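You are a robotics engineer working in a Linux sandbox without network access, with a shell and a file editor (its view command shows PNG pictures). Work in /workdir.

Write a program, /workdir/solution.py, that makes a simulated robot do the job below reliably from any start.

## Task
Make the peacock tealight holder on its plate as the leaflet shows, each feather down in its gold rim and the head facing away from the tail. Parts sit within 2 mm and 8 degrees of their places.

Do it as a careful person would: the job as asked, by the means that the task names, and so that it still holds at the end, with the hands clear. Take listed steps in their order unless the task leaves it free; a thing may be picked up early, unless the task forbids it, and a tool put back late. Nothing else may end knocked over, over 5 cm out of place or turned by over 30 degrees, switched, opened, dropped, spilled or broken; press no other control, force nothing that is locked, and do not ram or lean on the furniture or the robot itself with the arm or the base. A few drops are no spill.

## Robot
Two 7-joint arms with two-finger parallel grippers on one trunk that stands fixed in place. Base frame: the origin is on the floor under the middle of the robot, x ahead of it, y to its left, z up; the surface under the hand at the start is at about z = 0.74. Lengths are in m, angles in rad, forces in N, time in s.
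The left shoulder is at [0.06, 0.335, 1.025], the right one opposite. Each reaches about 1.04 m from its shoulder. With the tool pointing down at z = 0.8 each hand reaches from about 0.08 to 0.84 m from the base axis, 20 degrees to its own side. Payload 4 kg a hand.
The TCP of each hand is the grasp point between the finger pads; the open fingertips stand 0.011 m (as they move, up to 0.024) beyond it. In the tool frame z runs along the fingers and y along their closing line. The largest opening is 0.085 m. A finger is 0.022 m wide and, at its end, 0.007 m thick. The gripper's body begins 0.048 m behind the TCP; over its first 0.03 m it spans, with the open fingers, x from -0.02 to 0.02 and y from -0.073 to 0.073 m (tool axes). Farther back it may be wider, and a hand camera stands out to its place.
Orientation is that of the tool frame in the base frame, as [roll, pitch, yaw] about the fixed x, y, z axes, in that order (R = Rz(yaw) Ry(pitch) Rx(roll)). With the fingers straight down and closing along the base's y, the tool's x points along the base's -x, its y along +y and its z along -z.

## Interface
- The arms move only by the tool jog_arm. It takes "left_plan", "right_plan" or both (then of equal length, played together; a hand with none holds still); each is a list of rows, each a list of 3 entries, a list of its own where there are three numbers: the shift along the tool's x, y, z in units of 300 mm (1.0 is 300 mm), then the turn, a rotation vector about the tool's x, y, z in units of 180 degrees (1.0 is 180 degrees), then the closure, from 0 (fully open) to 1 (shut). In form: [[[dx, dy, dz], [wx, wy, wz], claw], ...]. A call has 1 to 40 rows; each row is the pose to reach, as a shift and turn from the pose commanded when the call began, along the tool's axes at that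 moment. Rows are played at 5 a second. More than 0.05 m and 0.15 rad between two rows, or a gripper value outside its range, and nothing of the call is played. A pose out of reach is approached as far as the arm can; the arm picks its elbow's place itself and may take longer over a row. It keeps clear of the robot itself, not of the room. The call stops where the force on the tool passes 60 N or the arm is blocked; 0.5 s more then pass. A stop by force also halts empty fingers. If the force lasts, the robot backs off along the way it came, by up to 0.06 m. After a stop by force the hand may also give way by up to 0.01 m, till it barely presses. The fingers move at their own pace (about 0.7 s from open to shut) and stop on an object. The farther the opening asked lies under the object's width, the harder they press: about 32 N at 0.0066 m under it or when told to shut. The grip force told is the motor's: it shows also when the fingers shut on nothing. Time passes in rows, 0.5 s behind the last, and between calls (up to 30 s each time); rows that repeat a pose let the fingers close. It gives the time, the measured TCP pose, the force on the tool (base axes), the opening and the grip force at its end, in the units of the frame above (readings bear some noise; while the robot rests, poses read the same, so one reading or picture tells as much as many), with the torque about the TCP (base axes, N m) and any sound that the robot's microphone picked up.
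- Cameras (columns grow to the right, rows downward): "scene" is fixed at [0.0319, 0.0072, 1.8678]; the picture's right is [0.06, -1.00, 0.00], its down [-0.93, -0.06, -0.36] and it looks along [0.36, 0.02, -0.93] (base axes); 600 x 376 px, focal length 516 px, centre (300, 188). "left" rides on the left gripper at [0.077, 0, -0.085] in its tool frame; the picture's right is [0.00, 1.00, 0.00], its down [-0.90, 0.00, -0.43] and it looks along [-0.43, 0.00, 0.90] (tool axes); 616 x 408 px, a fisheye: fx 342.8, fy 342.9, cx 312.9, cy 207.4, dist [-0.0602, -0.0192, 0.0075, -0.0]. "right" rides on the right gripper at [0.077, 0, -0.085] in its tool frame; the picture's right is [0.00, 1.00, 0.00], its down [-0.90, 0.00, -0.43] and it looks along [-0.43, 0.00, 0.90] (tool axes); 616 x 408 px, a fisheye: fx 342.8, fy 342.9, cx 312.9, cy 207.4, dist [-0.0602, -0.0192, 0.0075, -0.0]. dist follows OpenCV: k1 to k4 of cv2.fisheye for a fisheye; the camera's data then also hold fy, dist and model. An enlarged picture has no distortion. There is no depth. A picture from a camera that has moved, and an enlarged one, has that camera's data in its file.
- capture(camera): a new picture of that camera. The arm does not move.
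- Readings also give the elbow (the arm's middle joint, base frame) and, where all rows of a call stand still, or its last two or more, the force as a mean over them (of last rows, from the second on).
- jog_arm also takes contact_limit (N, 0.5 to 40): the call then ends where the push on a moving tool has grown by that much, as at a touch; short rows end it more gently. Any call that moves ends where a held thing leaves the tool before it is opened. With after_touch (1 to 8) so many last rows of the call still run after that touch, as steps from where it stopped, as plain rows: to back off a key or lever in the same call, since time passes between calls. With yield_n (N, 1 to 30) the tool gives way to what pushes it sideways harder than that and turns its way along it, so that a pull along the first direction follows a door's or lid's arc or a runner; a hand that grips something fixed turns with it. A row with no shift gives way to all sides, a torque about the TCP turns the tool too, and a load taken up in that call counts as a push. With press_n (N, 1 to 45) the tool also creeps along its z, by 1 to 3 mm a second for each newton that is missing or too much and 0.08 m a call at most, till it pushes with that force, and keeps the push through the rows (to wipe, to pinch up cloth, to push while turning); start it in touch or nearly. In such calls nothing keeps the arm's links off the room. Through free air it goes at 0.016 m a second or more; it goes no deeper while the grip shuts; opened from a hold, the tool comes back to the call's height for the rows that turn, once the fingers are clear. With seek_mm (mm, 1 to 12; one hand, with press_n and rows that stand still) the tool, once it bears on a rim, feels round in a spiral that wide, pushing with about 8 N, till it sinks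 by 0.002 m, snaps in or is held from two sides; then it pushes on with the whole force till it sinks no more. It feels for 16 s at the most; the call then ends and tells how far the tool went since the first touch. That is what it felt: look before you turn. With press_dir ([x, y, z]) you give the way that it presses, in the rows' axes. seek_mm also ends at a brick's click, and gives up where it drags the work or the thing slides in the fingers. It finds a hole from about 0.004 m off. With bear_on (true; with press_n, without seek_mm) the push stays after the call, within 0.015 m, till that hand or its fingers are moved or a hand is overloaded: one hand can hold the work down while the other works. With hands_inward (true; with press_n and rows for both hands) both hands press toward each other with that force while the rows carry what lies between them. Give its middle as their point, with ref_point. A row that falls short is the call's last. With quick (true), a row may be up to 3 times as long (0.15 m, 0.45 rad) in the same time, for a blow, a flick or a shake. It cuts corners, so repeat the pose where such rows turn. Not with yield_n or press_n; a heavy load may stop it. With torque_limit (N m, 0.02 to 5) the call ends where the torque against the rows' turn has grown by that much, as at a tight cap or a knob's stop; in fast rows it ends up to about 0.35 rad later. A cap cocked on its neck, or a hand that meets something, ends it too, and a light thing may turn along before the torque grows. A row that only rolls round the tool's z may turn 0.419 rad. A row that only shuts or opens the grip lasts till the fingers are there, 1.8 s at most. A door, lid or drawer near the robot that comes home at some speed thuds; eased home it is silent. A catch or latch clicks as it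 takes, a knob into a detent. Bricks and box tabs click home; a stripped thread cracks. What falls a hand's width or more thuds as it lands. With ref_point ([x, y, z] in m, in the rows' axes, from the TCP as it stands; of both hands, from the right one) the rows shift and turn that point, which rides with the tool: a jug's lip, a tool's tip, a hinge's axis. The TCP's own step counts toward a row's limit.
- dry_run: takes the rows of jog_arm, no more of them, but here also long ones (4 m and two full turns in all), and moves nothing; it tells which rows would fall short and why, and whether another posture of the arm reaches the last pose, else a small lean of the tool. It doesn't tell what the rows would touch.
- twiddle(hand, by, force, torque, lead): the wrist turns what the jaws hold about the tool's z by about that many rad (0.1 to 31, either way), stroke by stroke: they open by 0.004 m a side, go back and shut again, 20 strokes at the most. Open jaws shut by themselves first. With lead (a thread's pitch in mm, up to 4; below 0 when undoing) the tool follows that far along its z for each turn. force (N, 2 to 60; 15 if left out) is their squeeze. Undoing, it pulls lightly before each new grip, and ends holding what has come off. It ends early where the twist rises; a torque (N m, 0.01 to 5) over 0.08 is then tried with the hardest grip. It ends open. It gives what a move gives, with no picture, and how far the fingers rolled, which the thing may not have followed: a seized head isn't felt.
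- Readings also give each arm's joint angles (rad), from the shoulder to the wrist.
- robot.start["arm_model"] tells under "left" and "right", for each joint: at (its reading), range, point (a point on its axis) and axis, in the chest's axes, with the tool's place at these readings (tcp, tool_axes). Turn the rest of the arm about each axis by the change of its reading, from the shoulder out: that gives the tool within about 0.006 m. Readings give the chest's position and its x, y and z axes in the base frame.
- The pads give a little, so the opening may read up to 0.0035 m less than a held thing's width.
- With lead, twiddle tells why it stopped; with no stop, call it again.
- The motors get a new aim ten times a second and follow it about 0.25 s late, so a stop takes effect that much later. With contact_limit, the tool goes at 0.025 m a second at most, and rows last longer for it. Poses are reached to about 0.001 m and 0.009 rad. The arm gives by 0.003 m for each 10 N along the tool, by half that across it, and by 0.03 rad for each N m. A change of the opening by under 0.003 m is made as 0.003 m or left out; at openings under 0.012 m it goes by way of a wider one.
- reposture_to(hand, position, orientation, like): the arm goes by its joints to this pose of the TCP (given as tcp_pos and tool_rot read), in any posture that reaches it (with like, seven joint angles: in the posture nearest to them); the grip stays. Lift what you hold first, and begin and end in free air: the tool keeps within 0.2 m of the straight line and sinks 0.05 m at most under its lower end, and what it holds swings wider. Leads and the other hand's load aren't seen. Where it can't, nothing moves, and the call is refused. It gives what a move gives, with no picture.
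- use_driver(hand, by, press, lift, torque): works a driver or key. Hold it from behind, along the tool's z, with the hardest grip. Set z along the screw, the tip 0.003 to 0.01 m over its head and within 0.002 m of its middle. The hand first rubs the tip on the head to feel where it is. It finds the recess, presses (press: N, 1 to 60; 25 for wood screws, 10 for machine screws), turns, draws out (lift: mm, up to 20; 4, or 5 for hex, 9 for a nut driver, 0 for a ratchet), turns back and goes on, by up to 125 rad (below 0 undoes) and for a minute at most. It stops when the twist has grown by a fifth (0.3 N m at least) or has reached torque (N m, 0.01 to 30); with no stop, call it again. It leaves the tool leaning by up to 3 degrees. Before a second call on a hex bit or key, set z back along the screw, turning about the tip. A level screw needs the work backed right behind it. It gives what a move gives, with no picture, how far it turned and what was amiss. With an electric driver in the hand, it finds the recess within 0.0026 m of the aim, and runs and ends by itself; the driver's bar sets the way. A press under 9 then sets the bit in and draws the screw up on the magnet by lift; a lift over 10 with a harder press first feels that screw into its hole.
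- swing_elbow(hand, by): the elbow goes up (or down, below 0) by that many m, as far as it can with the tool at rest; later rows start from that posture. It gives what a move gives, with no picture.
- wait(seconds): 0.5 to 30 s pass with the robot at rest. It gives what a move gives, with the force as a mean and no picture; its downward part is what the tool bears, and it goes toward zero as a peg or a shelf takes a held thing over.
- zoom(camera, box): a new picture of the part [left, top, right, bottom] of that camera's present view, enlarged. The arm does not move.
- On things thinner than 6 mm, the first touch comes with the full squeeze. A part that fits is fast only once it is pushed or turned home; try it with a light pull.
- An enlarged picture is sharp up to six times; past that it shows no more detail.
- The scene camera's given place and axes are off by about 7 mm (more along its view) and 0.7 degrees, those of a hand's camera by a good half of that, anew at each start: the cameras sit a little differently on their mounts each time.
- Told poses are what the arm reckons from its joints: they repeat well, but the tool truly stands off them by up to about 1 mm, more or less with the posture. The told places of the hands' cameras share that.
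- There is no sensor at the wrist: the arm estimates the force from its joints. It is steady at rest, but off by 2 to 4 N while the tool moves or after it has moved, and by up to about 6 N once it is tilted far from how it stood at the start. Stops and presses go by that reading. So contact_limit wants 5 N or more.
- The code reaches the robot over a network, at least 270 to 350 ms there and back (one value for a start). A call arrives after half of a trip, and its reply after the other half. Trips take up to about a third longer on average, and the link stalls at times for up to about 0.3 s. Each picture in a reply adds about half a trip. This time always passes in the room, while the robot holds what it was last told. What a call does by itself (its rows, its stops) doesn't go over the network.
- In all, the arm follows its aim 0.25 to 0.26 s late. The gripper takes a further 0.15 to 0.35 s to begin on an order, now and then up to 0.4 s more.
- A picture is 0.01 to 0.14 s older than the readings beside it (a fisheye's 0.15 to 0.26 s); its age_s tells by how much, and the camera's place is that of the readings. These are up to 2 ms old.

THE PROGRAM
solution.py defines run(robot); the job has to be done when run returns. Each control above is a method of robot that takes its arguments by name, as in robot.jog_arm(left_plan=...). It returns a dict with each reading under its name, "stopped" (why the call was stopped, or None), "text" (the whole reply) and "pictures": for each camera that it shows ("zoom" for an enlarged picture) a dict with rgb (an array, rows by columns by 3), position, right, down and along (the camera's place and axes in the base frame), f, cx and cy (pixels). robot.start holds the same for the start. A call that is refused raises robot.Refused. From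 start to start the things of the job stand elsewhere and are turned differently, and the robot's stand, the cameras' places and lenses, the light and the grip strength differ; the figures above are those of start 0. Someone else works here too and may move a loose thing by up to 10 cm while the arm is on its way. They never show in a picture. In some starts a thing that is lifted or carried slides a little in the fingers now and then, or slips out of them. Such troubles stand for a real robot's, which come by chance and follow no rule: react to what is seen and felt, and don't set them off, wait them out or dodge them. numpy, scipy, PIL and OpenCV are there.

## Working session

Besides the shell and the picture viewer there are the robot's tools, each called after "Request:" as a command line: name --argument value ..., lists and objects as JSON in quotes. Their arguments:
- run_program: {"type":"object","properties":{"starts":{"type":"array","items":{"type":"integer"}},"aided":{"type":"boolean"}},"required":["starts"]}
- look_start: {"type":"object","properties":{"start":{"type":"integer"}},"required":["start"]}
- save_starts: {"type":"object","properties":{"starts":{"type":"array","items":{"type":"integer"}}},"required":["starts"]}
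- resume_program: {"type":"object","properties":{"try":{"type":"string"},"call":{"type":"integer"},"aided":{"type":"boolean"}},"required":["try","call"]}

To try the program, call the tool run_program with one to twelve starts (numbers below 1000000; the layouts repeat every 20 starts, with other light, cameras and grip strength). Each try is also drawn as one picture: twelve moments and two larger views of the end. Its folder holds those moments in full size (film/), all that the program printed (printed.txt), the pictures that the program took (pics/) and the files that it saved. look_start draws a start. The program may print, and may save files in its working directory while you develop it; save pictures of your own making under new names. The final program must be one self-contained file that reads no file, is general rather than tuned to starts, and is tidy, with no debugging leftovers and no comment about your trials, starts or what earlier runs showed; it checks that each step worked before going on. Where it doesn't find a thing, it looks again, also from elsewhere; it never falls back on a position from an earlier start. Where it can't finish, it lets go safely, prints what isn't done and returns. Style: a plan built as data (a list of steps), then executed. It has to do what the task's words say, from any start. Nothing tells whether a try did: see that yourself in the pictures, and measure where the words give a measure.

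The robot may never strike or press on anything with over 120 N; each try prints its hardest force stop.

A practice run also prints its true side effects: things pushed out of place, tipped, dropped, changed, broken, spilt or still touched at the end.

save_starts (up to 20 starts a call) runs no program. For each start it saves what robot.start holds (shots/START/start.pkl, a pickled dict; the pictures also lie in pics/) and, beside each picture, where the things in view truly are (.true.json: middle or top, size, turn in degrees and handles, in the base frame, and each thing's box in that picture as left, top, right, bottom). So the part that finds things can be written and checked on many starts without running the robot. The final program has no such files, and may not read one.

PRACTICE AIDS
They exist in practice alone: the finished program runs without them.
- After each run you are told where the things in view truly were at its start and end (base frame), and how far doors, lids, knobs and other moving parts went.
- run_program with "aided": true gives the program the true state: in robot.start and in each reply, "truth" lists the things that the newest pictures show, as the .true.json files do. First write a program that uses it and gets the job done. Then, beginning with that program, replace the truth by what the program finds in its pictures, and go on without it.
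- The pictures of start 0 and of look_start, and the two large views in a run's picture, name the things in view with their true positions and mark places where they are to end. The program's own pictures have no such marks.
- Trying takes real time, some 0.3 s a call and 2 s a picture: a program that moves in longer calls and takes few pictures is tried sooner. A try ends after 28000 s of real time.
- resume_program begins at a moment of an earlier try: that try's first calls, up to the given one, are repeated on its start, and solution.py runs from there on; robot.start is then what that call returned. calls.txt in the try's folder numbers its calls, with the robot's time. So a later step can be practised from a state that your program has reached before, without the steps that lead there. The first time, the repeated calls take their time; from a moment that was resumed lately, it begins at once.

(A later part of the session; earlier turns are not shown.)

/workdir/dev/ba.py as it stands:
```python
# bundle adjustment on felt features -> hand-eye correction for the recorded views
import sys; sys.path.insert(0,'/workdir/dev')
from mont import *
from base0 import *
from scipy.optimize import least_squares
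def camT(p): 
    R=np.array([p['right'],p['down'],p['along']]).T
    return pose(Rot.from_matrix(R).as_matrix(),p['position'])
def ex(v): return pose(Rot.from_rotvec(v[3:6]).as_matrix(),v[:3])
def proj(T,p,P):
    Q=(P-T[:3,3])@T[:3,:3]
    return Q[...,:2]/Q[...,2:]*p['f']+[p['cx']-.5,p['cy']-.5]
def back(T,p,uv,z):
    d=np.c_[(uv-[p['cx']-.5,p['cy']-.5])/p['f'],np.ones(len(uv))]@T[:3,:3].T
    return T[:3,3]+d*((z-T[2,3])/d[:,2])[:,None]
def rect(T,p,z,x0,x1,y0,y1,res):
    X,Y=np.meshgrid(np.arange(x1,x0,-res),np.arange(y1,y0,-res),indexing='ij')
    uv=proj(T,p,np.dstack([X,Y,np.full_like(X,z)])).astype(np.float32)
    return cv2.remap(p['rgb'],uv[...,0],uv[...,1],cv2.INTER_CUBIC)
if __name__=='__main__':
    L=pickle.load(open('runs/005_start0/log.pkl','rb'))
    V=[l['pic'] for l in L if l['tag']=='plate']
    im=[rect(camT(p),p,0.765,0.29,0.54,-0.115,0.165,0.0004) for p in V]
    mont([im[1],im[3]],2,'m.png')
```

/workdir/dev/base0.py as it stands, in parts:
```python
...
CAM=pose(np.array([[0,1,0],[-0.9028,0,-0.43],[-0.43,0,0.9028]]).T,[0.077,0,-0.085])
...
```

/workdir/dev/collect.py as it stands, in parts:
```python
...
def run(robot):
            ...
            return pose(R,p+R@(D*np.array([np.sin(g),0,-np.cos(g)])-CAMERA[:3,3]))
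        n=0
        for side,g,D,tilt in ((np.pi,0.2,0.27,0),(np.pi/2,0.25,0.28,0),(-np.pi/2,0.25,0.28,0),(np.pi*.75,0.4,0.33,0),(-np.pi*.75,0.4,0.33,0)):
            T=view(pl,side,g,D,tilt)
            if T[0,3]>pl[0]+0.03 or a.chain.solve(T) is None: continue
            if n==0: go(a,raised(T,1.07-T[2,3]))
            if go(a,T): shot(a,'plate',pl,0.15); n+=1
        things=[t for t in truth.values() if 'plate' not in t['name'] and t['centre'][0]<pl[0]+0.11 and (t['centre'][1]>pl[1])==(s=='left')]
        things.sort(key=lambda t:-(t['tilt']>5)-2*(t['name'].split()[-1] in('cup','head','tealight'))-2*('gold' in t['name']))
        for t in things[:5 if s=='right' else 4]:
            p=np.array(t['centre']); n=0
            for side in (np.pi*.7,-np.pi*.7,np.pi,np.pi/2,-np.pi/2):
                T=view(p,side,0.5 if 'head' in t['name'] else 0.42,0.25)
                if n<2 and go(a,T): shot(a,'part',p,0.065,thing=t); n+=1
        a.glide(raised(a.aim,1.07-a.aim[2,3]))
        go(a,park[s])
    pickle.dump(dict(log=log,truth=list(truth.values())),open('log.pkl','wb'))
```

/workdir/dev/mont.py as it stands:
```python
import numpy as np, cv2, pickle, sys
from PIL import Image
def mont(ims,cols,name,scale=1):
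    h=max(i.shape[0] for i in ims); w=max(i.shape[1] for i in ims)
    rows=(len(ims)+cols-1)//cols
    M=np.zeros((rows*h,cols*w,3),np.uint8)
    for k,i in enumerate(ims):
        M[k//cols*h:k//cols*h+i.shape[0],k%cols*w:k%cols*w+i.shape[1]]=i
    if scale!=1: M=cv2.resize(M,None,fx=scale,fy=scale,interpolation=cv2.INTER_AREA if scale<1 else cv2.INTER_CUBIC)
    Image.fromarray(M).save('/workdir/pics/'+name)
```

View /workdir/pics/m2.png

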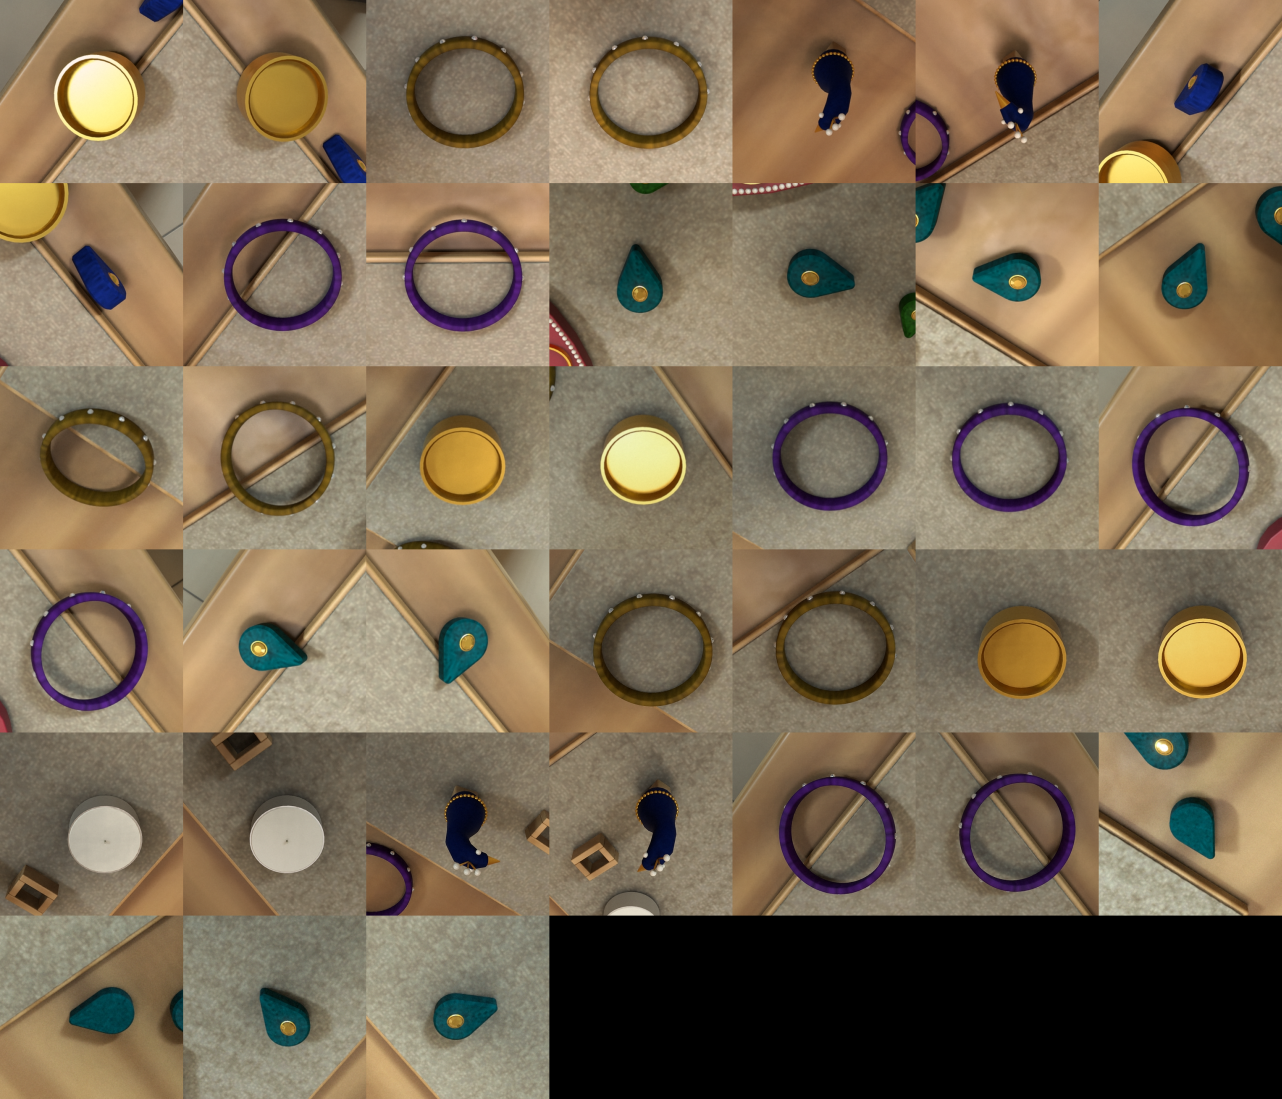

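```bash
cd /workdir; cat > dev/stats.py <<'E'
import sys; sys.path.insert(0,'/workdir/dev')
from mont import *
def hc(rgb,grey):
    L=np.log(rgb/grey*128+12); u=(L[...,0]-L[...,1])/2**.5; v=(L[...,0]+L[...,1]-2*L[...,2])/6**.5
    return np.degrees(np.arctan2(v,u))%360,np.hypot(u,v),L.mean(-1)-np.log(140)
from ba import camT,proj
def samp(p,P):
    uv=proj(camT(p),p,np.array(P,float)); ok=((uv>3)&(uv<612)).all(1)
    im=cv2.GaussianBlur(p['rgb'].astype(np.float32),(0,0),1)
    return im[uv[ok,1].astype(int),uv[ok,0].astype(int)]
def disc(c,r0,r1,n=300):
    a=np.random.rand(n)*6.283; r=np.sqrt(np.random.uniform(r0**2,r1**2,n)); return np.c_[c[0]+r*np.cos(a),c[1]+r*np.sin(a),np.full(n,c[2])]
def show(n,px,grey):
    h,c,l=hc(px,grey); m=np.median(h); h=(h-m+180)%360-180+m
    print('   %-8s hue'%n,np.percentile(h,[5,50,95]).round(),'chroma',np.percentile(c,[5,50,95]).round(2),'light',np.percentile(l,[5,50,95]).round(2))
for r in ('100','111','116'):
    D=pickle.load(open(f'runs/009_start{r}/log.pkl','rb'))
    pl=np.array([t for t in D['truth'] if 'plate' in t['name']][0]['centre'])
    for side in('left','right'):
        S=[l['pic'] for l in D['log'] if l['tag']=='survey' and l['side']==side]
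        felt=[samp(p,disc([pl[0],pl[1]+s*.19,.751],0,.05)) for p in S for s in(1,-1)]
        grey=np.median(np.vstack(felt),0); print(r,side,grey.round(),[np.median(f,0).round().astype(int).tolist() for f in felt if len(f)>100][:5])
        if side=='left' and r!='100': continue
        show('felt',np.vstack(felt),grey)
        show('wood',np.vstack([samp(p,disc([pl[0],pl[1]+s*.45,.74],0,.05)) for p in S for s in(1,-1)]),grey)
        sg=1 if r!='116' else -1
        show('red',np.vstack([samp(p,disc([pl[0]-sg*.05,pl[1]+s*.04,.763],0,.012)) for p in S for s in(1,-1)]),grey)
        G={}
        for l in D['log']:
            if l['tag']=='part' and l['side']==side:
                p=l['pic']; im=cv2.GaussianBlur(p['rgb'].astype(np.float32),(0,0),1); h,c,li=hc(im,grey); n=l['thing']['name']
                yy,xx=np.mgrid[:616,:616]; u=proj(camT(p),p,np.array(l['thing']['centre'])); d=np.hypot(xx-u[0],yy-u[1])
                if 'cup' in n: m=d<85
                elif 'tealight' in n: m=d<55
                elif 'gold' in n: m=(d<160)&(d>90)&(c>.4)
                elif 'purple' in n: m=(d<160)&(d>90)&(c>.3)&(h>180)
                else: m=(d<90)&(c>.3)&(h>110)&(h<300)
                m=cv2.erode(m.astype(np.uint8),np.ones((5,5)))>0
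                G.setdefault(n.replace('large ','').replace('small ','')[:8],[]).append(im[m])
        for n,v in G.items(): show(n,np.vstack(v),grey)
E
python dev/stats.py
```

```text
100 left [154. 139. 111.] [[161, 145, 116], [155, 140, 112], [168, 153, 127], [136, 122, 97], [163, 148, 122]]
   felt     hue [ 56. 247. 384.] chroma [0.   0.01 0.26] light [-0.62 -0.    0.12]
   wood     hue [59. 65. 68.] chroma [0.21 0.25 0.31] light [-0.32 -0.1   0.05]
   red      hue [4. 7. 9.] chroma [0.35 0.41 0.51] light [-0.32 -0.25 -0.17]
   teal fea hue [215. 217. 220.] chroma [0.74 1.16 1.62] light [-1.45 -1.09 -0.72]
100 right [164. 146. 122.] [[173, 154, 130], [171, 151, 126], [176, 156, 132], [158, 140, 115], [145, 129, 107]]
   felt     hue [ 63. 250. 397.] chroma [0.   0.01 0.28] light [-0.58  0.    0.13]
   wood     hue [52. 60. 64.] chroma [0.16 0.24 0.3 ] light [-0.37 -0.12  0.03]
   red      hue [ 9. 10. 11.] chroma [0.42 0.52 0.63] light [-0.45 -0.34 -0.22]
   candle c hue [ 78.  83. 225.] chroma [0.06 0.58 0.88] light [-0.8  -0.24  0.47]
   gold sil hue [78. 80. 83.] chroma [0.63 0.76 0.89] light [-1.46 -0.87 -0.55]
   peacock  hue [254. 259. 265.] chroma [0.54 0.81 1.  ] light [-1.95 -1.8  -1.52]
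   blue fea hue [249. 251. 258.] chroma [0.74 1.14 1.2 ] light [-1.43 -1.06 -0.91]
   purple s hue [296. 300. 306.] chroma [0.69 0.8  0.88] light [-1.41 -0.86 -0.62]
111 left [155. 143. 120.] [[169, 159, 138], [165, 155, 132], [153, 138, 114], [145, 137, 116], [156, 141, 115]]
111 right [152. 142. 118.] [[166, 161, 144], [144, 134, 111], [166, 161, 141], [150, 140, 116], [184, 178, 155]]
   felt     hue [ 66. 244. 414.] chroma [0.   0.03 0.14] light [-0.2  -0.    0.22]
   wood     hue [57. 62. 68.] chroma [0.2  0.25 0.29] light [-0.28 -0.12  0.01]
   red      hue [5. 8. 9.] chroma [0.37 0.48 0.62] light [-0.43 -0.29 -0.16]
   gold sil hue [78. 81. 83.] chroma [0.61 0.75 0.88] light [-1.28 -0.8  -0.59]
   candle c hue [ 76.  79. 122.] chroma [0.09 0.51 0.72] light [-0.57 -0.03  0.42]
   purple s hue [297. 301. 307.] chroma [0.68 0.79 0.87] light [-1.52 -0.94 -0.67]
116 left [162. 159. 139.] [[165, 163, 145], [166, 163, 143], [158, 153, 133], [160, 156, 134], [155, 147, 126]]
116 right [149. 137. 115.] [[155, 145, 125], [143, 127, 104], [165, 154, 132], [90, 89, 74], [147, 136, 115]]
   felt     hue [ 65. 237. 323.] chroma [0.01 0.03 0.64] light [-1.01 -0.    0.12]
   wood     hue [ 45.  64. 216.] chroma [0.1  0.28 0.35] light [-1.15 -0.22 -0.01]
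   red      hue [-120.   15.   79.] chroma [0.16 0.52 0.87] light [-1.16 -0.46 -0.19]
   gold sil hue [77. 80. 83.] chroma [0.64 0.79 0.92] light [-1.59 -1.05 -0.76]
   candle c hue [73. 78. 85.] chroma [0.06 0.5  0.8 ] light [-0.74 -0.33  0.24]
   tealight hue [244. 247. 258.] chroma [0.03 0.09 0.1 ] light [-0.59  0.26  0.31]
   peacock  hue [253. 258. 266.] chroma [0.5  0.87 1.06] light [-1.94 -1.75 -1.53]
   purple s hue [297. 301. 311.] chroma [0.67 0.79 0.88] light [-1.61 -0.97 -0.75]
```

```bash
cd /workdir; python - <<'E'
import sys; sys.path.insert(0,'dev')
from ba import *
X=pickle.load(open('dev/cal.pkl','rb'))['runs/005_start0','right'][1]
L=[l for l in pickle.load(open('runs/005_start0/log.pkl','rb')) if l['tag']=='fingers']
ims=[]
for l in (L[0],L[4]):
    p=l['pic']; w=l['width']; T=CAM@X
    zt=.0107+np.sqrt(.05715**2-(.037-(.0853-w)/2)**2)-np.sqrt(.05715**2-.037**2)
    im=(255*(p['rgb']/255.)**0.5).astype(np.uint8).copy()
    for s in(1,-1):
        prof=np.array([(0,0),(7.5,0),(7.5,6),(13,25),(16,37),(31,48),(31,58),(0,58)])*1e-3
        for x,c in((.011,(0,255,0)),(-.011,(255,0,0))):
            Q=np.c_[np.full(len(prof),x),s*(w/2+prof[:,0]),zt-prof[:,1]]
            cv2.polylines(im,[np.round(proj(T,p,Q)).astype(np.int32)],True,c,1)
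    ims.append(im); print(w,p['f'])
mont(ims,2,'m.png',1)
E
```

```text
0.0683 497.7
0.0 497.7
```

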